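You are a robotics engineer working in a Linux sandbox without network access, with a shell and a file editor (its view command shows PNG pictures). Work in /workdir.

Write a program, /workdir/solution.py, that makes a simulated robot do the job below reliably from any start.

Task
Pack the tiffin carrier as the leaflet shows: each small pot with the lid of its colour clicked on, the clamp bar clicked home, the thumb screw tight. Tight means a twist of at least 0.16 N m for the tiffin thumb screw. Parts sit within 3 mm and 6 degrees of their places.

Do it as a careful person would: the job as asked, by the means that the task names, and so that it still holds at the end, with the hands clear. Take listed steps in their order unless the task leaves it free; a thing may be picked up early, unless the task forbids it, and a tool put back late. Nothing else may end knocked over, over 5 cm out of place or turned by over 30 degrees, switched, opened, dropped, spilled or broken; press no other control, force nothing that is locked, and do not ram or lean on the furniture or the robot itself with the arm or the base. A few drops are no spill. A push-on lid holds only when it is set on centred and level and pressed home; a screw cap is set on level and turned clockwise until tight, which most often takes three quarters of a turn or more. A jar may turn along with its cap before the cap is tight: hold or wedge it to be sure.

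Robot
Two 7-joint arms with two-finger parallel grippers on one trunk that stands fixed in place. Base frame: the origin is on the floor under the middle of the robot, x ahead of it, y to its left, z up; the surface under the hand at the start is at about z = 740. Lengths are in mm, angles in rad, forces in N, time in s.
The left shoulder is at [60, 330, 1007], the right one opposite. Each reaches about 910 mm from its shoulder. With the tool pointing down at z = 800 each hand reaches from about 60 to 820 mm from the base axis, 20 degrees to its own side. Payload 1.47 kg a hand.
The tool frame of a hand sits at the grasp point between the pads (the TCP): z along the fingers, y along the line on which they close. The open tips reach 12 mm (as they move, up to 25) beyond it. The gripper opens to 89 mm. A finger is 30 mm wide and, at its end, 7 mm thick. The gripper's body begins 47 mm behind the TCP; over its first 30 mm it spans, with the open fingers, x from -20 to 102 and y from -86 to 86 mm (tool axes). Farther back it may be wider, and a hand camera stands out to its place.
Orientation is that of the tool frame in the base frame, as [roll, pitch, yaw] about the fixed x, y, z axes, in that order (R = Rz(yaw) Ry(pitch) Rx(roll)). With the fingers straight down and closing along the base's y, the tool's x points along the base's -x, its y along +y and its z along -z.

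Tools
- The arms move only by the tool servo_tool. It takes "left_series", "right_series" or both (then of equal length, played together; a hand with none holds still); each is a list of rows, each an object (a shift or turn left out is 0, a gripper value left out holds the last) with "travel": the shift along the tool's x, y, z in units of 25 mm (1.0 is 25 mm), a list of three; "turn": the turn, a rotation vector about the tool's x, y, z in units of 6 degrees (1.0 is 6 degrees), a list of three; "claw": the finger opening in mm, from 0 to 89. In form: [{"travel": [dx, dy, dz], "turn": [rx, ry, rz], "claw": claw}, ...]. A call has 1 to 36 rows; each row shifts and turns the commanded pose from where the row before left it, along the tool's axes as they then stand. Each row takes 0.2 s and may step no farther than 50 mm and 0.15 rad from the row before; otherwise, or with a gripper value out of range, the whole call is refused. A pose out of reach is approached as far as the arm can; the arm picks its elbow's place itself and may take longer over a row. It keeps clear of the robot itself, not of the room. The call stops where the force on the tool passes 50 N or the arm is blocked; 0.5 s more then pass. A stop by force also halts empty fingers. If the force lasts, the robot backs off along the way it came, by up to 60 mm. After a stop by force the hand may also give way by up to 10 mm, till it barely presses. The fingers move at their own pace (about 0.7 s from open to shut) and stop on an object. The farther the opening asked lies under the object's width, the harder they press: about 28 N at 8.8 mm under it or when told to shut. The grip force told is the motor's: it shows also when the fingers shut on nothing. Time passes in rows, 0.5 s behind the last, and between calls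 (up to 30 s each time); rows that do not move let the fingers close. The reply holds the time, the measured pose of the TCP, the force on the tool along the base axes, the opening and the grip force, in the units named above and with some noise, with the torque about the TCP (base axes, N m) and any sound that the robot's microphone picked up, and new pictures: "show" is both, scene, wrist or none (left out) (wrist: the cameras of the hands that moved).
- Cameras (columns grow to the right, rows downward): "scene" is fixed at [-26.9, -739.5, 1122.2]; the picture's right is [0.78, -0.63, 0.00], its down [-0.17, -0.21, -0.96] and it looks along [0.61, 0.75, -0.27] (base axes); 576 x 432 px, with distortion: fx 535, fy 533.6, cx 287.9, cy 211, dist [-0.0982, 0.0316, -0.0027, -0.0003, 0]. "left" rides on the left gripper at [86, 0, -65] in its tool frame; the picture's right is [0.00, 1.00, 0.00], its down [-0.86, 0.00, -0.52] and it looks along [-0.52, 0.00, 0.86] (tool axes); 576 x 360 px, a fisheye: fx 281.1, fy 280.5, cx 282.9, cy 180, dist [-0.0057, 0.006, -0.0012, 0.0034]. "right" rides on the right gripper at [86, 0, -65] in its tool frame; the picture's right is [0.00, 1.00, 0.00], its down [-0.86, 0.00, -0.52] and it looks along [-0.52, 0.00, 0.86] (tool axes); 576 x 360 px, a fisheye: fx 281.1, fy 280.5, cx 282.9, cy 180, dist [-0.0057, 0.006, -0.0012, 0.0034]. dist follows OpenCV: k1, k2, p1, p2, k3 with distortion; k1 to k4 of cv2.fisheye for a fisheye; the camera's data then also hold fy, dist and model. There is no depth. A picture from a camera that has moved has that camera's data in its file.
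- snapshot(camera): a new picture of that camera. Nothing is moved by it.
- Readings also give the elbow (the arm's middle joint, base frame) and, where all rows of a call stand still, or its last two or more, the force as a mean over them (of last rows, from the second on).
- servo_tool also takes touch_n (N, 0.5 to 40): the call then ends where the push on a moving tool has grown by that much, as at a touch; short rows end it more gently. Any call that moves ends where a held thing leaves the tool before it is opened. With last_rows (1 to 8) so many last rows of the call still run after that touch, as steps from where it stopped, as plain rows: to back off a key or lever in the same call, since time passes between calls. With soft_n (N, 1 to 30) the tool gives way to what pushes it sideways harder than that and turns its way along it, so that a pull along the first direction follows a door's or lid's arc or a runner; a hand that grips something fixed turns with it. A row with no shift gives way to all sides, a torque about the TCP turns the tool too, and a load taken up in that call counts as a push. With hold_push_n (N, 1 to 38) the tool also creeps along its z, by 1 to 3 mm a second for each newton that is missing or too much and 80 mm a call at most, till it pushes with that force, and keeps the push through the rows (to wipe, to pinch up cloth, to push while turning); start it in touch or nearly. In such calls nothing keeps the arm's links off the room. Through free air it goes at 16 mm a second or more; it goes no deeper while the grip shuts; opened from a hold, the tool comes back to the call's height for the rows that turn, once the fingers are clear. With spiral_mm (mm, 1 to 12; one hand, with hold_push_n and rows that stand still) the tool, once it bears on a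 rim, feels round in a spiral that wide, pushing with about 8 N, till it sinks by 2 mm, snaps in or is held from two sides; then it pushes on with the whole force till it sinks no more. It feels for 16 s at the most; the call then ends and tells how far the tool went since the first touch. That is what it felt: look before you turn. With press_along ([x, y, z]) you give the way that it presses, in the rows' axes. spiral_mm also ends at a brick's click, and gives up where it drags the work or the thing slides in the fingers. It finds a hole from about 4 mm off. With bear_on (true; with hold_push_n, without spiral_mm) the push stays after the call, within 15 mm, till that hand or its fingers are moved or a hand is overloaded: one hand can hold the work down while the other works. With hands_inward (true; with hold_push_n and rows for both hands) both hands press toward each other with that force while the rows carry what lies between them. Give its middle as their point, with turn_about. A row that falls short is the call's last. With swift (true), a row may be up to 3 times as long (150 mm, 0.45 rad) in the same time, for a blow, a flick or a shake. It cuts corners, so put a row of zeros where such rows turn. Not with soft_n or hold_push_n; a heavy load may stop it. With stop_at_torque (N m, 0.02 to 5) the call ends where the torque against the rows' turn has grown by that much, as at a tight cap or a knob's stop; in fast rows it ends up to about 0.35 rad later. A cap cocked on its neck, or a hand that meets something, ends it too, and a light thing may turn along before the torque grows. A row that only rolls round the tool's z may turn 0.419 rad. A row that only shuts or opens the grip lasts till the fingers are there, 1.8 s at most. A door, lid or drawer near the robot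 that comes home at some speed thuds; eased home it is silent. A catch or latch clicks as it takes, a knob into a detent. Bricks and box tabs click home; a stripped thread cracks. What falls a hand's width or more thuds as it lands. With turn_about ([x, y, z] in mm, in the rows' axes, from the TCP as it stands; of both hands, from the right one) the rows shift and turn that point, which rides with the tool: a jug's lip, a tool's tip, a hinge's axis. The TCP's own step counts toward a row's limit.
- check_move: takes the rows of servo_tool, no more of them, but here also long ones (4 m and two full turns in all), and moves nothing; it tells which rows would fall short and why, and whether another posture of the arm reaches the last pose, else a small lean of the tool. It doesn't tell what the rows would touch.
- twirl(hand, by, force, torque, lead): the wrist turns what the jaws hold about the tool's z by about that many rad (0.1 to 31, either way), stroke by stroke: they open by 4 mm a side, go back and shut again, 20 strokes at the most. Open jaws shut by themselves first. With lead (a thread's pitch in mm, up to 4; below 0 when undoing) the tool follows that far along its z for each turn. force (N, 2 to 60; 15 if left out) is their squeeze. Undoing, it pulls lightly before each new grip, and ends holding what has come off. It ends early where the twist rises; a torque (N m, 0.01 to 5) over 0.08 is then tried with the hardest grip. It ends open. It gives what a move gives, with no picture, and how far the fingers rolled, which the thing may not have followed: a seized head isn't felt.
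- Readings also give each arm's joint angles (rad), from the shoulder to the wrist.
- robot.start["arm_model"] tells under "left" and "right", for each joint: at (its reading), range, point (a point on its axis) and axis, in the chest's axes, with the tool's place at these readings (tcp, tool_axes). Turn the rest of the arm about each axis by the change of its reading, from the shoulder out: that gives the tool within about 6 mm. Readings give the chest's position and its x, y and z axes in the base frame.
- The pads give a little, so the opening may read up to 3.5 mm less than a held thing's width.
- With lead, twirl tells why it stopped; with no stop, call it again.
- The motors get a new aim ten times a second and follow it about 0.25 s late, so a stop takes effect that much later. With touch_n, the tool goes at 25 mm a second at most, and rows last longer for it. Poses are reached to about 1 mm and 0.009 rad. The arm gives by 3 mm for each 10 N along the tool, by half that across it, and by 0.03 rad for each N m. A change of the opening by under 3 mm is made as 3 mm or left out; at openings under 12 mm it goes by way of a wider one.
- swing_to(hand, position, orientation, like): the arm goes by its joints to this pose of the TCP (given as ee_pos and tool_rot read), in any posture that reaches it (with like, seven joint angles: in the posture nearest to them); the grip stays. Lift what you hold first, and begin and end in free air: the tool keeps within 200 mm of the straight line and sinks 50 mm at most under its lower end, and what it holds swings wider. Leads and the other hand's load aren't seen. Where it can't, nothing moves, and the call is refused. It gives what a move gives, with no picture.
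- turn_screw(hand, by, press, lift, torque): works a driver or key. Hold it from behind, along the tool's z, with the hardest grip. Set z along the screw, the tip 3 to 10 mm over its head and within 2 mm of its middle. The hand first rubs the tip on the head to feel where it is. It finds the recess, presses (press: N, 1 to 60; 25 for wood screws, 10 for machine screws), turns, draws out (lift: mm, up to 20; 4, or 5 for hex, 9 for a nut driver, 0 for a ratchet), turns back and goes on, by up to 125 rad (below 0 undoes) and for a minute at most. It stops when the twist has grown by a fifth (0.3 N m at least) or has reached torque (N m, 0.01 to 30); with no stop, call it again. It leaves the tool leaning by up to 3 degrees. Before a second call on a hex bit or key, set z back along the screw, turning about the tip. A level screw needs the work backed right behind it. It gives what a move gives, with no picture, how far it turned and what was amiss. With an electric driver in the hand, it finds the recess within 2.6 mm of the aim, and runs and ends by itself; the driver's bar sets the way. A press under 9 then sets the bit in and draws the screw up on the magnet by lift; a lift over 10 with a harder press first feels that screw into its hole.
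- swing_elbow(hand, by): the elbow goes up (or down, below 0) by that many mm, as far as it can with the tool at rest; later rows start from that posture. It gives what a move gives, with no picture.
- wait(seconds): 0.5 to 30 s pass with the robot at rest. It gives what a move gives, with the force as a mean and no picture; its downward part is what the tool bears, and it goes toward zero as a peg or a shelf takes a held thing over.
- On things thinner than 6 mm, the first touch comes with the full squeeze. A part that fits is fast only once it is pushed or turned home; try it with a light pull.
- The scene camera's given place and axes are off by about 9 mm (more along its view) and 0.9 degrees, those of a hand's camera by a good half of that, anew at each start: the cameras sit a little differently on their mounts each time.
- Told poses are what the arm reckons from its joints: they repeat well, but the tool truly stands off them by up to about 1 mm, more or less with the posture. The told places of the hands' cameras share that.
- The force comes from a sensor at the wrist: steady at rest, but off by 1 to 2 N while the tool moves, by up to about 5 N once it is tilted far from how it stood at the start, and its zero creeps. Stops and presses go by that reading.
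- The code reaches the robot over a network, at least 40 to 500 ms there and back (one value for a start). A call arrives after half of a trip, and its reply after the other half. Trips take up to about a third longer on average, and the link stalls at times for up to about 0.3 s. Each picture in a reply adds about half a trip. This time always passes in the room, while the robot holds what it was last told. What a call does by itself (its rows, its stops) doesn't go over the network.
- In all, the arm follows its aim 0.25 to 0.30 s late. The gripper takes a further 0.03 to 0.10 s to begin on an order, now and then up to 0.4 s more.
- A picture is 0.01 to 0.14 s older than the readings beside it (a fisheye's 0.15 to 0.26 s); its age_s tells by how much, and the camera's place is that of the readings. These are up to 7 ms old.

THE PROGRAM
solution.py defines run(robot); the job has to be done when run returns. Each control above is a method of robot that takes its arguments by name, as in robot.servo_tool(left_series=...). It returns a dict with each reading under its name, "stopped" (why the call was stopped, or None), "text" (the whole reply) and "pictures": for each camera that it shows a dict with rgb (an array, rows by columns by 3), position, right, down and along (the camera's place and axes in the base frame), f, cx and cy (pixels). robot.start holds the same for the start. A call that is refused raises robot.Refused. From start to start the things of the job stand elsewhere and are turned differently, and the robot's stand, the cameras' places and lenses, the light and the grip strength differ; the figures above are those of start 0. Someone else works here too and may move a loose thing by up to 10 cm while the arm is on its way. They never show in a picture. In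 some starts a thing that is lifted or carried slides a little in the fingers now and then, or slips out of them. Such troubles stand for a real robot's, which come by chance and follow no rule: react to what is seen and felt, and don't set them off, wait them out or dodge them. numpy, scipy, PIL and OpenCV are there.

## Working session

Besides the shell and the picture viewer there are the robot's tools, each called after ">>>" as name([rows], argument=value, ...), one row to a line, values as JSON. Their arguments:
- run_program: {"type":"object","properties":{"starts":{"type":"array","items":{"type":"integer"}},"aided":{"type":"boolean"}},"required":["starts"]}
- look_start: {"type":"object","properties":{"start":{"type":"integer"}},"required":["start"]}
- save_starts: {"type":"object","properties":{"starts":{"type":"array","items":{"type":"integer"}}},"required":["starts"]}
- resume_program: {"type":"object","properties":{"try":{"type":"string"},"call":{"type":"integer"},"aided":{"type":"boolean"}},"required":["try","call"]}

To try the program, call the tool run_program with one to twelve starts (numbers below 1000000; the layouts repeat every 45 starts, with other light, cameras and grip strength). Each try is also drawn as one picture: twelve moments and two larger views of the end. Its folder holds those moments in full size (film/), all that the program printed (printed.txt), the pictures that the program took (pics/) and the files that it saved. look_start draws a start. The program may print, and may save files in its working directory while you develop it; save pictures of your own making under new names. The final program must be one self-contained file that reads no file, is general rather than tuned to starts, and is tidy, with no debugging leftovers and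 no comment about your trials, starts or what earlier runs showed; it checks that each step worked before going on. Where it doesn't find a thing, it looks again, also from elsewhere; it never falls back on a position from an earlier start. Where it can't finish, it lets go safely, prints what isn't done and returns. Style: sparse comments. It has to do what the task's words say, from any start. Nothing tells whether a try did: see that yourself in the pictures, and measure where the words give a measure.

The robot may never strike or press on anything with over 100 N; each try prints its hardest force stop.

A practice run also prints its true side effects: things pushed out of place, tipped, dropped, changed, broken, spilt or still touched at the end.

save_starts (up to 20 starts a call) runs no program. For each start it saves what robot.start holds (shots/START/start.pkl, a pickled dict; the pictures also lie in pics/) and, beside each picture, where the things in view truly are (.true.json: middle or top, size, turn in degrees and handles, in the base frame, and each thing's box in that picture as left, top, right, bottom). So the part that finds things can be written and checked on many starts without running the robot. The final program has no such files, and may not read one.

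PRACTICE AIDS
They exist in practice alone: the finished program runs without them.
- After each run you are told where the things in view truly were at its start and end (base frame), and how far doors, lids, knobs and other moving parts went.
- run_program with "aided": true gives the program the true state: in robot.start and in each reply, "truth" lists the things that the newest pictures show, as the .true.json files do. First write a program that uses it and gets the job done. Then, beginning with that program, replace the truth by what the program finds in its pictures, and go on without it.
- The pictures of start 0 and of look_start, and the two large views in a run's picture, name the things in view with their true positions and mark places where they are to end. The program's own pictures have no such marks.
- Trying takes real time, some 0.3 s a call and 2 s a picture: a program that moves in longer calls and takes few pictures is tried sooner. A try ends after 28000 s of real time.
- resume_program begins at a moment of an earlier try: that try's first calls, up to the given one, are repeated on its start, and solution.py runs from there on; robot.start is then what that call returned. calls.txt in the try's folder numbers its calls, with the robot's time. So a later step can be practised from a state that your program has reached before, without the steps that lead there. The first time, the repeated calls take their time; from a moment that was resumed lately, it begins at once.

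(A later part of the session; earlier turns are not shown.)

```bash
cd /workdir && cat src/m_job.py
```

```text
# ---------------------------------------------------------------- the job

class Hold:
    """A thing's pose in the hand. A round thing's y axis is taken along the line on which the fingers close."""

    def __init__(self, arm, thing):
        self.arm, self.thing, self.width = arm, thing, arm.width
        self.take(thing.p, thing.R)

    def take(self, p, R):
        if self.thing.round:
            x = unit(np.cross(self.arm.R[:, 1], R[:, 2]))
            R = np.c_[x, np.cross(R[:, 2], x), R[:, 2]]
        self.p, self.R = self.arm.R.T @ (p - self.arm.p), self.arm.R.T @ R

    @property
    def pose(self):
        return self.arm.p + self.arm.R @ self.p, self.arm.R @ self.R

    @property
    def gripped(self):
        return self.arm.width > self.width - 1.5

    def hand(self, p, R):
        """The hand's pose that puts the thing at this pose."""
        return p - R @ self.R.T @ self.p, R @ self.R.T

    def measure(self, view):
        thing, (p, R) = self.thing, self.pose
        fit = max((Fit([view], thing.shape, p, R, thing.in_hand, reaches, view.R) for reaches in ((8, 4, 2.5, 2), (22, 12, 6, 3, 2))),
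                  key=lambda fit: fit.score)
        if not self.gripped or fit.score < 0.3:
            raise Trouble(f'the {thing.name} is not seen in the hand')
        if thing.round and norm(fit.p - p) < 3 and norm(fit.R[:, 2] - R[:, 2]) < 0.07:
            fit = Fit([view], thing.shape, p, R, 'xy', (5, 2.5, 2), view.R)
        self.take(fit.p, fit.R)

    def mask(self, view):
        p, R = self.pose
        return view.without(p + self.thing.hull() @ R.T)


class Job:
    def __init__(self, robot):
        state = dict(robot.start)
        self.arms = self.left, self.right = Arm(robot, 'left', state), Arm(robot, 'right', state)
        self.scene, self.arm, self.hold = Scene(), None, None

    def park(self):
        if self.arm:
            self.arm.travel(np.array([340, 400 * self.arm.sign, 1060.0]), down(np.pi), claw=89)
        self.arm = None

    def use(self, arm):
        if self.arm is not arm:
            self.park()
        self.arm = arm
        return arm

    def arm_for(self, p):
        """The arm on that side of the carrier, unless only the other one reaches."""
        near, far = self.arms if p[1] > self.scene.frame.p[1] + 60 else self.arms[::-1]
        return near if near.spare(p) > min(0, far.spare(p)) else far

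    def view_from(self, arm, p, yaw):
        self.use(arm)
        if p[2] >= CRUISE or norm((arm.p - p)[:2]) > 20:
            arm.travel(at(p, max(p[2], CRUISE)), down(yaw), claw=89)
        if p[2] < CRUISE:
            arm.move(arm.within(p), down(yaw))
        return self.scene.unpacked(arm.look()) if self.scene.packed else arm.look()

    # finding things

    def survey(self):
        scene, views = self.scene, []
        for dx in (0, 80, -80):
            for arm, stations in ((self.left, [(450, 200, 270), (540, 280, 180), (450, 300, 90)]),
                                  (self.right, [(450, -100, 90), (520, -180, 180), (430, -180, 270)])):
                views += [self.view_from(arm, np.array([x + dx, y, 1060.0]), rad(yaw)) for x, y, yaw in stations]
            if scene.find_frame(views):
                break
        else:
            raise Trouble('the frame is not found')
        over_frame = [(0, 0, CRUISE, 270), (0, 0, CRUISE, 90)]
        for arm, stations in ((self.right, [(-110, -390, CRUISE, 270), (-70, -390, CRUISE, 180)]
                               + [(-60, -250, 880, yaw) for yaw in (90, 180, 270)] + over_frame),
                              (self.left, [(-50, 290, 900, yaw) for yaw in (90, 180, 270)] + over_frame)):
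            views += [self.view_from(arm, at(scene.frame.p, z) + [dx, dy, 0], rad(yaw)) for dx, dy, z, yaw in stations]
            calibrate(arm, views, [scene.frame], True)
        scene.measure_board(views)
        missing = scene.search(scene.loose, views, scene.board.p, (260, 580))
        flat = [thing for thing in scene.loose if thing not in missing and thing.p[2] == BOARD and scene.inside(thing.p) > 5]
        for arm in (self.right, self.left):
            calibrate(arm, views, [scene.frame] + flat, False)
        scene.measure_frame(views[-2:])
        for thing in missing:
            self.hunt(thing)

    def hunt(self, thing):
        """Looks for a thing around where it was last, then all over the table."""
        scene, views, last = self.scene, [], thing.p
        if last is not None:
            arm = self.arm_for(last)
            for yaw in (180, 180 + 70 * arm.sign, 180 - 70 * arm.sign):
                spot = at(last, CRUISE + 20) + 10 * heading(rad(yaw))
                views.append(self.view_from(arm, spot, bearing(spot - arm.shoulder) + rad(yaw)))
                if not scene.search([thing], views, last, 170):
                    return
        for dy in (-420, -250, -80, 120, 290, 420):
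            arm = self.left if dy > 0 else self.right
            for dx, yaw in ((-90, 180), (40, 180), (-60, 90 * -arm.sign)):
                views.append(self.view_from(arm, at(scene.board.p, CRUISE + 10) + [dx + 50, dy, 0], rad(yaw)))
            if not scene.search([thing], views, scene.board.p + [0, dy, 0], 330, 0.45):
                return
        raise Trouble(f'the {thing.name} is not found')

    # taking and setting down

    def choose_grasp(self, arm, thing, failed):
        scene = self.scene
        blocks = scene.blocks([thing])

        def merit(grasp):
            roll = abs(arm.roll(grasp.p, grasp.R))
            if roll > 2.45:
                return -np.inf
            room = scene.clearance(grasp.p + hand_points(grasp.opening) @ grasp.R.T, blocks)
            return (min(room, 12) + 5 * min(room - 5, 0) + 2 * min(arm.spare(grasp.p), 0) + 12 * grasp.direct - grasp.cost
                    - 1.5 * roll - 1.5 * angle_between(arm.R, grasp.R) - 15 * sum(angle_between(R, grasp.R) < 0.35 for R in failed))

        return max(thing.grasps(), key=merit)

    def approach(self, arm, thing, failed):
        """Comes down over a thing in stages, looking at each; gives the grasp, or None if the thing has moved."""
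        scene, views = self.scene, []
        grasp = self.choose_grasp(arm, thing, failed)
        arm.travel(at(grasp.p, CRUISE), down(yaw_of(grasp.R)), claw=grasp.opening)
        heights = [95, 38]
        while True:
            views.append(scene.unpacked(arm.look()))
            if len(views) == 1:
                scene.review(views[0], thing)
            if facing(views[-1:], thing.p, thing.radius):
                if not scene.still_there(thing, views[-1]):
                    if scene.search([thing], views[-1:], thing.p, 130, 0.45, 3):
                        self.hunt(thing)
                    if len(views) > 1:
                        return None
                scene.refine(thing, views[-2:] if scene.inside(thing.p) > 15 else views)
            last, grasp = grasp, self.choose_grasp(arm, thing, failed)
            if len(views) > 1 and (norm(grasp.p - last.p) > 20 or angle_between(grasp.R, last.R) > 0.4):
                return None
            if not heights:
                return grasp
            if len(views) == 1 and (norm(grasp.p - last.p) > 20 or angle_between(grasp.R, last.R) > 0.4):
                if self.arm is not arm or self.arm_for(thing.p) is not arm:
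                    return None
                arm.travel(at(grasp.p, CRUISE), down(yaw_of(grasp.R)), claw=grasp.opening)
            arm.move(arm.within(grasp.p + UP * heights.pop(0)), grasp.R, claw=grasp.opening)

    def take(self, thing):
        """Grips a thing and lifts it; tells whether it can go to its place as it is held."""
        failed = []
        for _ in range(8):
            if thing.p is None:
                self.hunt(thing)
            arm = self.use(self.arm_for(thing.p))
            grasp = self.approach(arm, thing, failed)
            if grasp is None:
                continue
            arm.settle(grasp.p + UP * 24, grasp.R)
            if not arm.feel(grasp.p, grasp.R, 3, 5):
                arm.settle(grasp.p, grasp.R)
            if norm(arm.p - grasp.p) < 2.5:
                arm.grip(thing.squeeze)
                if abs(arm.width - thing.width) < 2.5:
                    self.hold = Hold(arm, thing)
                    arm.move(arm.p + UP * 25, step=8)
                    return grasp.direct
                arm.grip(grasp.opening)
            failed.append(grasp.R)
        raise Trouble(f'the {thing.name} could not be gripped')

    def fetch(self, thing):
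        for _ in range(4):
            if self.take(thing):
                return self.hold
            self.set_aside()
        raise Trouble(f'the {thing.name} could not be gripped the right way')

    def carry(self, p, R):
        """Over everything, to where the thing has this pose."""
        hold, arm = self.hold, self.arm
        hand, axes = hold.hand(p, R)
        height = max(arm.p[2] + 972 - (hold.pose[0] + hold.thing.hull() @ hold.pose[1].T)[:, 2].min(), CRUISE - 5)
        if axes[2, 2] > -0.8:
            height = 1060
            arm.rise(height)
            arm.move(arm.within(at((arm.p + hand) / 2, height)), down(yaw_of(axes)), step=30)
        arm.rise(height)
        arm.move(arm.within(at(hand, max(hand[2], height - 25 * (axes[2, 2] > -0.8)))), axes, step=30)

    def lower(self, p, R, gates, force, slack=2.5):
        """Down onto a place, set right at some heights above it; tells whether the thing got there."""
        hold, arm = self.hold, self.arm
        hand, axes = hold.hand(p, R)
        for gate in gates:
            if any(arm.feel(hand + UP * gate, axes, 3, force + k) and arm.p[2] > hand[2] + gate + 1 for k in (1,)) \
                    and arm.feel(hand + UP * gate, axes, 1, force + 2):
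                return False
            arm.settle(hand + UP * gate, axes)
        for extra in (0, 2):
            arm.feel(hand - UP * 7, axes, 0.7, force + extra)
            if arm.p[2] < hand[2] + slack:
                return arm.p[2] > hand[2] - 4.5
        return False

    def release(self, opening):
        hold, self.hold = self.hold, None
        hold.thing.p, hold.thing.R = hold.pose
        self.arm.grip(opening)

    def set_aside(self):
        """Sets what the hand holds on a free spot of the board, so that it can be taken afresh."""
        hold, arm, scene = self.hold, self.arm, self.scene
        thing, here = hold.thing, hold.pose[0]
        blocks = scene.blocks([thing])
        spots = (scene.board.p + ground(np.zeros(3), BOARD_HALF - 45)[::8, ::8] @ scene.board.R.T).reshape(-1, 3)
        room = (norm(spots[:, None, :2] - blocks[:, :2], axis=2) - blocks[:, 3]).min(1) - thing.radius
        merit = np.minimum(room, 45) + np.minimum(norm((spots - scene.frame.p)[:, :2], axis=1) - thing.radius, 150) / 2 \
            - norm(spots - here, axis=1) / 30 + np.minimum([arm.spare(spot + UP * 250) for spot in spots], 0)
        lying = isinstance(thing, Screw)
        flip = -np.sign(hold.R[0, 2]) if lying else 0
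        if lying and hold.R[2, 2] > 0.5:
            flip = -1
        offers = []
        for spot in spots[np.argsort(-merit)[:8]]:
            for roll in (-np.pi / 2, np.pi / 2):
                R = spin(bearing(spot - arm.shoulder) + np.pi + roll) @ turn([0, flip * np.pi / 2, 0])
                if not thing.round:
                    R = spin(yaw_of(R) - yaw_of(align(hold.R[:, 2], -UP) @ hold.R.T.T))
                p = spot + UP * (14.8 if lying else 0)
                hand, axes = hold.hand(p, R)
                offers.append((min(scene.clearance(hand + hand_points(thing.width + 12) @ axes.T, blocks), 10)
                               - len(offers) / 10 - angle_between(arm.R, axes), p, R))
        _, p, R = max(offers, key=lambda offer: offer[0])
        self.carry(p, R)
        hand, axes = hold.hand(p + UP * 60, R)
        arm.move(hand, axes)
        self.lower(p, R, [8], 4, 6)
        self.release(hold.width + 12)
        thing.p, thing.R = at(thing.p, p[2]), R
        arm.move(arm.p + UP * 45, step=10)

    def put(self, place, gates, force=2.0, slack=2.5):
        """Brings what the hand holds to its place in the carrier, looking at both before it goes down."""
        hold, arm = self.hold, self.arm
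        for _ in range(4):
            p, R = place()
            self.carry(at(p, 972 + 31 * isinstance(hold.thing, Screw)), R)
            view = arm.look()
            hold.measure(view)
            if self.scene.follow_carrier([hold.mask(view)]) and self.lower(*place(), gates, force, slack):
                return
        raise Trouble(f'the {hold.thing.name} does not go into its place')

    def look_in(self, yaw=np.pi):
        """A view into the top of the carrier, which is measured again."""
        arm = self.arm
        arm.rise(990, 12)
        arm.move(arm.within(at(self.scene.frame.p + 40 * heading(yaw), 995)), down(yaw), claw=70)
        view = arm.look()
        self.scene.follow_carrier([view])
        return view

    def press(self, forces):
        """Pushes harder and harder till something snaps."""
        return any('snap' in self.arm.rows([{}] * 5, hold_push_n=force)['text'] for force in forces)

    def easy_yaw(self, arm, p, yaw):
        """This yaw or its opposite, whichever the wrist takes more easily."""
        return min((yaw, yaw + np.pi), key=lambda yaw: abs(arm.roll(p, down(yaw))))

    # the leaflet's steps

    def stack(self, tin):
        scene, frame = self.scene, self.scene.frame
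        hold, arm = self.fetch(tin), self.arm
        level = BOARD + BASE_HEIGHT if scene.top is frame else scene.top.p[2] + TIN_PITCH

        def effort(R):
            hand, axes = hold.hand(at(frame.p, 972), frame.R @ R)
            return max(abs(arm.roll(hand, axes)), 2.2) * 1000 - arm.spare(hand)

        half_turn = min((np.eye(3), spin(np.pi)), key=effort)
        self.put(lambda: (at(frame.p, level), frame.R @ half_turn), [964 - level, 10], 5, 3)
        self.release(16)
        arm.rise(CRUISE)
        view = arm.look()
        fit = tin.fit([view], at(frame.p, level), frame.R, reaches=(5, 3, 2))
        if fit.score < 0.45 or norm((fit.p - frame.p)[:2]) > 4:
            raise Trouble(f'the {tin.name} does not sit in the frame')
        tin.take(fit)
        scene.pack(tin)
        scene.measure_frame([view])

    def compartment(self, angle, radius=COMPARTMENT):
        """The middle of a compartment's floor; angle 0 is the one nearest to the robot."""
        return self.scene.tins[-1].p + UP * TIN_FLOOR + radius * self.outward(angle)

    def outward(self, angle):
        return self.scene.frame.R @ heading(angle - np.pi / 2)

    def fetch_for(self, thing, angle, inward):
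        """Takes a thing so that the fingers' middle lies this much nearer to the tin's middle; gives the hand's yaw."""
        arm = self.arm_for(thing.p)
        yaw = self.easy_yaw(arm, self.compartment(angle), bearing(self.outward(angle)))
        thing.offset = inward * down(yaw)[:, 0] @ self.outward(angle)
        self.fetch(thing)
        return yaw

    def set_pot(self, pot, angle):
        yaw = self.fetch_for(pot, angle, 6)
        self.put(lambda: (self.compartment(angle), spin(yaw)), [47, 4])
        self.release(39)
        fit = Fit([self.look_in()], pot_rim, self.compartment(angle), None, 'xy', (6, 3, 2))
        if fit.score < 0.35:
            raise Trouble(f'the {pot.name} is not seen in its place')
        pot.take(fit)
        self.scene.pack(pot)

    def close_pot(self, cap, pot, angle):
        yaw = self.fetch_for(cap, angle, 5)
        self.put(lambda: (pot.p + UP * 16, spin(yaw)), [31, 11])
        self.release(44)
        arm = self.arm
        self.scene.pack(cap)
        arm.move(arm.p + UP * 22, step=8)
        arm.grip(0)
        over = pot.p + UP * (16 + cap.height + tip_depth(0))
        arm.settle(over + UP * 6, down(yaw))
        arm.feel(over - UP * 6, down(yaw), 1, 2)
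        if not self.press((12, 16, 20, 25, 30, 36)):
            raise Trouble(f'the {cap.name} has not clicked on')
        arm.move(arm.p + UP * 15, step=5)
        fit = cap.fit([self.look_in()], pot.p + UP * 15.5, reaches=(6, 3, 2))
        cap.take(fit)

    def set_laddoo(self, laddoo, angle):
        yaw = self.fetch_for(laddoo, angle, -1)
        hold = self.hold
        self.put(lambda: (self.compartment(angle, 34 + (spin(yaw) @ hold.R.T @ hold.p) @ self.outward(angle)), spin(yaw)), [50, 4])
        self.release(36)
        fit = laddoo.fit([self.look_in()], self.compartment(angle), reaches=(6, 3, 2))
        laddoo.take(fit)
        self.scene.pack(laddoo)

    def set_lid(self, lid):
        scene, tin = self.scene, self.scene.tins[-1]
        self.fetch(lid)
        self.put(lambda: (tin.p + UP * TIN_PITCH, spin(np.pi)), [46, 9], 3)
        self.release(35)
        scene.pack(lid)
        views = [self.look_in(yaw) for yaw in (np.pi, np.pi - 0.7 * self.arm.sign)]
        scene.measure_frame(views)

    def clamp(self, bar):
        scene, frame = self.scene, self.scene.frame
        hold, arm = self.fetch(bar), self.arm
        half_turn = min((np.eye(3), spin(np.pi)), key=lambda R: abs(arm.roll(*hold.hand(frame.p, frame.R @ R))))
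        self.put(lambda: (frame.p + UP * 198, frame.R @ half_turn), [14], 3)
        if not self.press((10, 14, 18, 22)):
            raise Trouble(f'the {bar.name} has not clicked home')
        self.release(34)
        scene.pack(bar)
        arm.rise(1030, 12)
        arm.move(arm.within(at(bar.p + 40 * heading(yaw_of(arm.R)), 1035)), claw=70)
        bar.take(bar.fit([arm.look()], frame.p + UP * 197, bar.R))

    def start_screw(self, screw):
        scene, bar = self.scene, self.scene.bar
        self.fetch(screw)
        arm = self.arm
        yaw = bearing(bar.p - arm.shoulder) - rad(60) * arm.sign + np.pi
        self.put(lambda: (bar.p + UP * 34.3, spin(yaw)), [16], 3, 5)
        self.release(45)
        scene.pack(screw)
        arm.move(arm.p + UP * 50, step=15)
        arm.move(arm.within(at(arm.p, 1060)), down(yaw))

    def tighten(self, screw):
        arm = self.arm
        arm.move(arm.within(at(screw.p, 1050)), down(np.pi), claw=50)
        screw.take(Fit([arm.look()], screw_head, screw.p))
        hand = screw.p + UP * 18.7
        arm.settle(hand + UP * 18, arm.R)
        arm.feel(hand, arm.R, 3, 4)
        for _ in range(6):
            if arm.call('twirl', hand=arm.side, by=18, force=15, torque=0.21, lead=1.25)['stopped']:
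                break
        arm.rise(1040, 10)

    def steps(self):
        scene = self.scene
        sides = (0, np.pi)
        return ([('the frame found', self.survey, ())]
                + [(f'the {tin.name} in the frame', self.stack, (tin,)) for tin in scene.tins]
                + [(f'the {pot.name} in the divided tin', self.set_pot, (pot, side)) for pot, side in zip(scene.pots, sides)]
                + [(f'the {cap.name} clicked on', self.close_pot, (cap, pot, side)) for cap, pot, side in zip(scene.caps, scene.pots, sides)]
                + [(f'the {laddoo.name} in the divided tin', self.set_laddoo, (laddoo, side + np.pi / 2)) for laddoo, side in zip(scene.laddoos, sides)]
                + [('the lid on', self.set_lid, (scene.lid,)), ('the clamp bar clicked home', self.clamp, (scene.bar,)),
                   ('the thumb screw in the bar', self.start_screw, (scene.screw,)), ('the thumb screw tight', self.tighten, (scene.screw,))])


def run(robot):
    job = Job(robot)
    for words, step, args in job.steps():
        step(*args)
    job.park()
```

```bash
cd /workdir && cat src/d_view.py src/e_shapes.py src/f_maps.py
```

```text
# ---------------------------------------------------------------- pictures

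CAMERA_AT = np.array([86.3, 0.0, -64.2])
CAMERA_AXES = np.array([[0, 1, 0], [-0.856, 0, -0.517], [-0.517, 0, 0.856]]).T
OPPONENT = np.array([[0.58, 0.58, 0.58], [1.4, -1.4, 0], [0.8, 0.8, -1.6]], np.float32).T
# Tints are log(R/G), log(G/B), balanced on the board's wood. Colours: least and most hue, least saturation.
WOOD = np.array([0.19, 0.2])
COLOURS = {'red': (-45, 25, 0.2), 'orange': (48, 65.5, 0.55), 'yellow': (66, 100, 0.42), 'green': (105, 180, 0.24)}


def sample(image, pixels):
    flat = np.asarray(pixels, np.float32).reshape(pixels.shape[0], -1, 2)
    values = cv2.remap(image, flat[..., 0], flat[..., 1], cv2.INTER_LINEAR, borderValue=0)
    return values.reshape(pixels.shape[:-1] + image.shape[2:])


class View:
    """A hand camera's picture; its place follows from the tool's pose and the arm's mount estimate."""

    def __init__(self, picture, arm):
        self.arm, self.p, self.width = arm, arm.p, arm.width
        self.rgb = cv2.GaussianBlur(picture['rgb'].astype(np.float32), (0, 0), 0.6)
        self.colour = self.rgb @ OPPONENT
        self.tint, self.paints = -np.diff(np.log(self.rgb + 8), axis=2), {}
        told = np.array([picture[k] for k in ('right', 'down', 'along')]).T
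        self.told_axes = Rotation.from_matrix(told).as_matrix()
        self.R = Rotation.from_matrix(told @ CAMERA_AXES.T).as_matrix()
        self.focal = np.array([picture['f'], picture.get('fy', picture['f'])])
        self.middle = np.array([picture['cx'], picture['cy']])
        self.dist = np.r_[np.array(picture['dist'], float)[:4][::-1], 1.0]
        self.clear = self.clear_pixels()

    @property
    def eye(self):
        return self.p + self.R @ (CAMERA_AT + self.arm.mount[3:6])

    @property
    def axes(self):
        return self.told_axes @ turn(self.arm.mount[:3])

    def project(self, points):
        d = (np.asarray(points, float) - self.eye) @ self.axes
        r = np.hypot(d[..., 0], d[..., 1]) + 1e-9
        angle = np.arctan2(r, d[..., 2])
        stretch = angle * np.polyval(self.dist, np.minimum(angle, 1.3) ** 2) / r * (1 + self.arm.mount[6])
        return d[..., :2] * stretch[..., None] * self.focal + self.middle

    def read(self, layer, points):
        """The layer's values at these points, and how well each point is seen."""
        pixels = self.project(points)
        weight = (sample(self.clear, pixels) > 0.99) * np.clip((620 - norm(points - self.eye, axis=-1)) / 250, 0, 1)
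        return sample(layer, pixels), weight.astype(np.float32)

    def painted(self, colour):
        if colour not in self.paints:
            least, most, saturation = COLOURS[colour]
            u, v = np.moveaxis(self.tint - self.arm.wood + WOOD, 2, 0)
            hue = np.degrees(np.arctan2(v, u))
            share = (hue > least) * (hue < most) * np.clip((np.hypot(u, v) - saturation) / 0.12 + 0.5, 0, 1)
            self.paints[colour] = share.astype(np.float32)
        return self.paints[colour]

    def blank(self, mask, points):
        points = points[(points - self.eye) @ self.axes[:, 2] > 0.1 * norm(points - self.eye, axis=1)]
        if len(points) > 2:
            cv2.fillConvexPoly(mask, cv2.convexHull(self.project(points).astype(np.int32)), 0)

    def without(self, points):
        """This view with the body that spans these points masked out."""
        view = copy.copy(self)
        view.clear = self.clear.copy()
        self.blank(view.clear, points)
        return view

    def clear_pixels(self):
        """Where the picture shows the room rather than the fingers or the lens's dark corners."""
        rows, columns = self.rgb.shape[:2]
        clear = np.zeros((rows, columns), np.uint8)
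        cv2.circle(clear, tuple(self.middle.astype(int).tolist()), 280, 1, -1)
        clear[[0, 1, -2, -1]] = clear[:, [0, 1, -2, -1]] = 0
        half, tip = self.width / 2, tip_depth(self.width)
        margin = 1.0 if self.arm.mount.any() else 5.0
        for side in (-1, 1):
            pad = [(x * (15 + margin), side * (half + y), tip + z) for x in (-1, 1)
                   for y, z in ((-margin, margin), (7 + margin, margin), (-margin, -40), (12 + margin, -40))]
            link = [(x * (16 + margin), side * y, z) for x in (-1, 1)
                    for y, z in ((half, tip - 38), (half + 32, tip - 38), (half + 40, tip - 52), (0, -55), (50, -75))]
            for part in (pad, link):
                self.blank(clear, self.p + np.array(part) @ self.R.T)
        return clear.astype(np.float32)

    def seek(self, points, tangents, kind, reach):
        """The edge nearest to each point of a curve: its pixel, the curve's normal and the edge's strength."""
        pixels = self.project(points)
        along = self.project(points + tangents * 0.1) - pixels
        along /= norm(along, axis=1, keepdims=True) + 1e-9
        normal = along[:, ::-1] * [1, -1]
        zoom = np.ones(len(points))
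        if kind == 'ridge':
            zoom = np.clip(0.8 * self.focal[0] / norm(points - self.eye, axis=1), 1, 2.5)
        offsets = np.arange(-reach - 2, reach + 2.1, 0.5)
        grid = pixels[:, None] + (normal * zoom[:, None])[:, None] * offsets[:, None]
        profile = sum(sample(self.colour, grid + along[:, None] * k) for k in (-1, 0, 1)) / 3
        if kind == 'ridge':
            light = profile[..., 0]
            response = light[:, 4:-4] - 0.7 * np.maximum(light[:, :-8], light[:, 8:]) \
                - 0.3 * np.minimum(light[:, :-8], light[:, 8:])
        else:
            change = profile[:, 5:-3] - profile[:, 3:-5]
            response = norm(change * ([0.3, 1, 1] if kind == 'hue' else [1, 1, 1]), axis=2)
        offsets = offsets[4:-4]
        peaks = (response[:, 1:-1] >= response[:, :-2]) & (response[:, 1:-1] > response[:, 2:])
        merit = response[:, 1:-1] * peaks * np.exp(-0.7 * (offsets[1:-1] / reach) ** 2)
        best, row = merit.argmax(1) + 1, np.arange(len(points))
        low, top, high = (response[row, best + k] for k in (-1, 0, 1))
        shift = offsets[best] + 0.25 * np.clip((high - low) / np.maximum(2 * top - low - high, 1e-6), -1, 1)
        found = pixels + normal * (shift * zoom)[:, None]
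        seen = sample(self.clear, np.stack([pixels, found], 1)).min(1) > 0.99
        strength = np.where(merit.max(1) > 0, np.clip(top / 12, 0, 1), 0)
        return found[seen], normal[seen], strength[seen], seen


# ---------------------------------------------------------------- outlines
# A shape gives its visible curves (points, tangents, kind of edge) for an eye in the thing's own frame.

def arc(radius, z, kind, middle=0.0, half=np.pi, spacing=2.5):
    angles = middle + np.linspace(-half, half, int(max(6, 2 * half * radius / spacing)), endpoint=False)
    cos, sin = np.cos(angles), np.sin(angles)
    return np.c_[radius * cos, radius * sin, np.full(len(cos), z)], np.c_[-sin, cos, 0 * cos], kind


def line(a, b, kind='step', spacing=2.5):
    a, b = np.array(a, float), np.array(b, float)
    s = np.linspace(0.1, 0.9, int(max(2, norm(b - a) / spacing)))[:, None]
    return a + (b - a) * s, np.tile(unit(b - a), (len(s), 1)), kind


def drum(eye, radius, bottom, top, kind, crease=False):
    """The silhouette of a cylinder."""
    towards, half = bearing(eye), np.arccos(min(1, radius / max(norm(eye[:2]), 1e-6)))
    spacing = min(2.5, radius / 10)
    curves = [arc(radius, z, kind, towards + np.pi, np.pi - half, spacing) for z, faces in
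              ((top, eye[2] > top), (bottom, eye[2] < bottom)) if faces]
    if half > 0.1:
        curves += [arc(radius, z, kind, towards, half, spacing) for z, faces in
                   ((top, eye[2] > top), (bottom, eye[2] < bottom)) if crease or not faces]
        curves += [line(at(radius * heading(towards + a), bottom), at(radius * heading(towards + a), top), kind, spacing)
                   for a in (-half, half)]
    return curves


def residuals(marks, R, p):
    return np.concatenate([((view.project(p + points @ R.T) - found) * normal).sum(1) * weight
                           for view, points, found, normal, weight in marks])


def adjust(misfit, x, scale, stiffness):
    """One robust least-squares step from x, each unknown drawn to zero by its stiffness."""
    error = misfit(x)
    J = np.stack([(misfit(x + 0.05 * nudge) - error) / 0.05 for nudge in np.eye(len(x))], 1)
    step = np.zeros(len(x))
    for _ in range(12):
        weighted = J.T / (1 + ((error + J @ step) / scale) ** 2)
        step = -np.linalg.solve(weighted @ J + stiffness * np.eye(len(x)), weighted @ error + stiffness * x)
    return x + step


class Fit:
    """A shape's pose, fitted to the edges in some views. It may shift along x, y, z and turn about them: a, b, c."""

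    def __init__(self, views, shape, p, R=None, free='xy', reaches=(8, 4, 2.5, 2), axes=np.eye(3)):
        self.p, self.R, self.axes = np.array(p, float), np.eye(3) if R is None else R, axes
        self.score, self.count, self.marks = 0.0, 0, []
        index = ['xyzabc'.index(letter) for letter in free]
        for reach in reaches:
            self.marks = self.gather(views, shape, reach)
            self.count = sum(len(mark[1]) for mark in self.marks)
            if self.count < 12:
                self.score = 0.0
                return
            x = adjust(lambda x: residuals(self.marks, *self.moved(index, x)), np.zeros(len(index)), reach / 4, 0.02)
            self.R, self.p = self.moved(index, x)
            weight = np.concatenate([mark[4] for mark in self.marks])
            self.score = np.mean(weight * (np.abs(residuals(self.marks, self.R, self.p)) < 0.9 * weight))

    def doubted(self):
        """Marks the fit down, so that one with fewer freedoms wins where it does about as well."""
        self.score -= 0.06
        return self

    def moved(self, index, x):
        change = np.zeros(6)
        change[index] = x
        return turn(self.axes @ change[3:] / 50) @ self.R, self.p + self.axes @ change[:3]

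    def gather(self, views, shape, reach):
        marks = []
        for view in views:
            curves, own = shape(self.R.T @ (view.eye - self.p)), []
            for kind in sorted({curve[2] for curve in curves}):
                points, tangents = (np.vstack([curve[k] for curve in curves if curve[2] == kind]) for k in (0, 1))
                found, normal, weight, seen = view.seek(self.p + points @ self.R.T, tangents @ self.R.T, kind, reach)
                own.append((points[seen], found, normal, weight))
            marks.append((view, *map(np.concatenate, zip(*own))))
        return [mark for mark in marks if len(mark[1])]


def tin_rim(eye):
    return [arc(TIN_RADIUS, TIN_HEIGHT, 'ridge')]


def tin_lugs(eye):
    curves = []
    for end in (-1, 1):
        slope = -end * unit(eye - [end * 65, 0, LUG_TOP])[[0, 2]]
        start = 60.5 + (TIN_HEIGHT - LUG_TOP + 1) * max(0, slope[0] / abs(slope[1]))
        if start < 67:
            curves += [line([end * start, y, LUG_TOP], [end * 71, y, LUG_TOP], 'ridge', 0.7) for y in (-10.8, 10.8)]
    return curves


def tin_shape(eye):
    return tin_rim(eye) + tin_lugs(eye)


def frame_shape(level=0.0):
    """The frame's outline above this height; the uprights stand on its x axis."""
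    def shape(eye):
        curves = [] if level else [arc(58, BASE_HEIGHT, 'step')]
        for end in (-1, 1):
            corners = np.array([[end * x, y, 0] for x in (61.3, 64.3) for y in (-7.5, 7.5)])
            angles = [wrap(bearing(corner - eye) - bearing(corners.mean(0) - eye)) for corner in corners]
            for corner in corners[[np.argmin(angles), np.argmax(angles)]]:
                curves.append(line(at(corner, level + 5), at(corner, 198), 'step', 2.5 if not level else 1.5))
            curves.append(line([end * 62.8, -4.5, FRAME_HEIGHT], [end * 62.8, 4.5, FRAME_HEIGHT], 'ridge', 0.7))
        return curves
    return shape


def pot_shape(eye):
    return drum(eye, 16.8, 0.3, 24, 'hue') + [arc(16.2, 24, 'ridge', bearing(eye), 1.3, 1.2)]


def pot_rim(eye):
    return [arc(16.2, 24, 'ridge', spacing=1.2)]


def cap_shape(eye):
    return drum(eye, 19.6, 0.8, 11.6, 'hue')


def laddoo_shape(eye):
    middle = np.array([0, 0, 15.3])
    distance = norm(eye - middle)
    points, tangents, kind = arc(16.8 * np.sqrt(1 - (16.8 / distance) ** 2), 16.8 ** 2 / distance, 'hue', spacing=1.5)
    R = align(UP, unit(eye - middle))
    return [(middle + points @ R.T, tangents @ R.T, kind)]


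def lid_shape(eye):
    return [arc(58.6, 7.2, 'step')] + drum(eye, 11.2, 10.5, 25.3, 'step')


def bar_shape(eye):
    curves = [arc(5.1, 16, 'step', spacing=1), arc(11, 16, 'step', bearing(eye) + np.pi, 1.2, 1)]
    for end in (-1, 1):
        curves += [line([end * x, -y, 12], [end * x, y, 12], spacing=1) for x, y in ((68.5, 11.8), (65.4, 8.6), (60.3, 8.6))]
        for side in (-1, 1):
            curves += [line([end * a, side * y, 12], [end * b, side * y, 12], spacing=1.5)
                       for a, b, y in ((12, 57, 8.6), (56, 68.5, 11.8))]
    return curves


def screw_shape(eye):
    """Origin in the middle of the head, z away from the shank."""
    curves = screw_head(eye)
    for points, tangents, kind in drum(eye, 3.9, -30.5, -12, 'hue'):
        through = points + (eye - points) * ((-7 - points[:, 2]) / (eye[2] - points[:, 2] + 1e-6))[:, None]
        seen = (points[:, 2] < -12.5) & ((eye[2] < -7) | (norm(through[:, :2], axis=1) > 16))
        if seen.any():
            curves.append((points[seen], tangents[seen], kind))
    return curves


def screw_head(eye):
    return drum(eye, 14.8, -7, 7, 'hue')


def board_shape(eye):
    corners = [np.r_[BOARD_HALF * signs, 0] for signs in ((1, 1), (1, -1), (-1, -1), (-1, 1))]
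    return [line(a, b, 'hue', 8) for a, b in zip(corners, corners[1:] + corners[:1])]


# ---------------------------------------------------------------- maps of where a thing may lie

CELL = 2.0


def ground(middle, half):
    x, y = (m + np.arange(-h, h + 1, CELL) for m, h in zip(middle[:2], np.broadcast_to(half, 2)))
    return np.stack(np.broadcast_arrays(x[:, None], y[None], middle[2]), -1)


def correlate(image, kernel):
    return cv2.filter2D(image.astype(np.float32), -1, kernel.astype(np.float32), borderType=cv2.BORDER_CONSTANT)


def edge_maps(views, points, curves, yaws=(0.0,)):
    """How well the edges, seen from above, follow a flat outline laid at each point, for each yaw."""
    outline, tangents = (np.vstack([curve[k] for curve in curves]) for k in (0, 1))
    layers = 0
    for view in views:
        image, weight = view.read(view.colour, points + UP * outline[:, 2].mean())
        weight = cv2.erode(weight, np.ones((3, 3)))
        along_x, along_y = np.gradient(image, axis=(0, 1))
        edge = ((along_x + 1j * along_y) ** 2).sum(-1)
        edge *= weight / (np.abs(edge) + 60)
        layers = layers + np.dstack([edge.real, edge.imag, weight])
    layers = cv2.GaussianBlur(layers, (0, 0), 1.0)
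    size, maps = int(norm(outline[:, :2], axis=1).max() / CELL) + 1, []
    for yaw in yaws:
        cells = np.round((outline @ spin(yaw).T)[:, :2] / CELL).astype(int) + size
        angle = 2 * (bearing(tangents.T) + yaw)
        kernel = np.zeros((2 * size + 1, 2 * size + 1, 3))
        np.add.at(kernel, tuple(cells.T), np.c_[-np.cos(angle), -np.sin(angle), np.ones(len(angle))] / len(angle))
        real, imaginary, weight = (correlate(layers[..., k], kernel[..., k]) for k in range(3))
        maps.append((real + imaginary) / (weight + 0.3))
    return np.array(maps)


def colour_map(views, points, colour, radius, levels):
    """How much of a stack of discs at each point has this colour."""
    disc = norm(ground(np.zeros(3), 20), axis=-1) <= radius
    votes = weights = 0
    for view in views:
        layer = view.painted(colour)
        for level in levels:
            image, weight = view.read(layer, points + UP * level)
            votes, weights = votes + image * weight, weights + weight
    return correlate(votes, disc) / (correlate(weights, disc) + 0.2 * disc.sum() * len(levels))


def peaks(score, points, apart, count, least):
    score = score.copy()
    for _ in range(count):
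        best = np.unravel_index(score.argmax(), score.shape)
        if score[best] < least:
            return
        yield best
        score[norm(points - points[best], axis=-1) < apart] = 0


def average(views, layers, points):
    """The weighted mean over the views of a layer along the last axis but one of the points."""
    values, weights = zip(*(view.read(layer, points) for view, layer in zip(views, layers)))
    return (np.array(values) * weights).sum((0, -1)) / (np.sum(weights, (0, -1)) + 1e-3)


def ridges(views, points, across):
    """How much brighter each row of points is than what lies beside it."""
    light = [view.colour[..., 0] for view in views]
    on, left, right = (average(views, light, points + k * across) for k in (0, -1, 1))
    return (on - (left + right) / 2) / (np.median(on) + 10)
```

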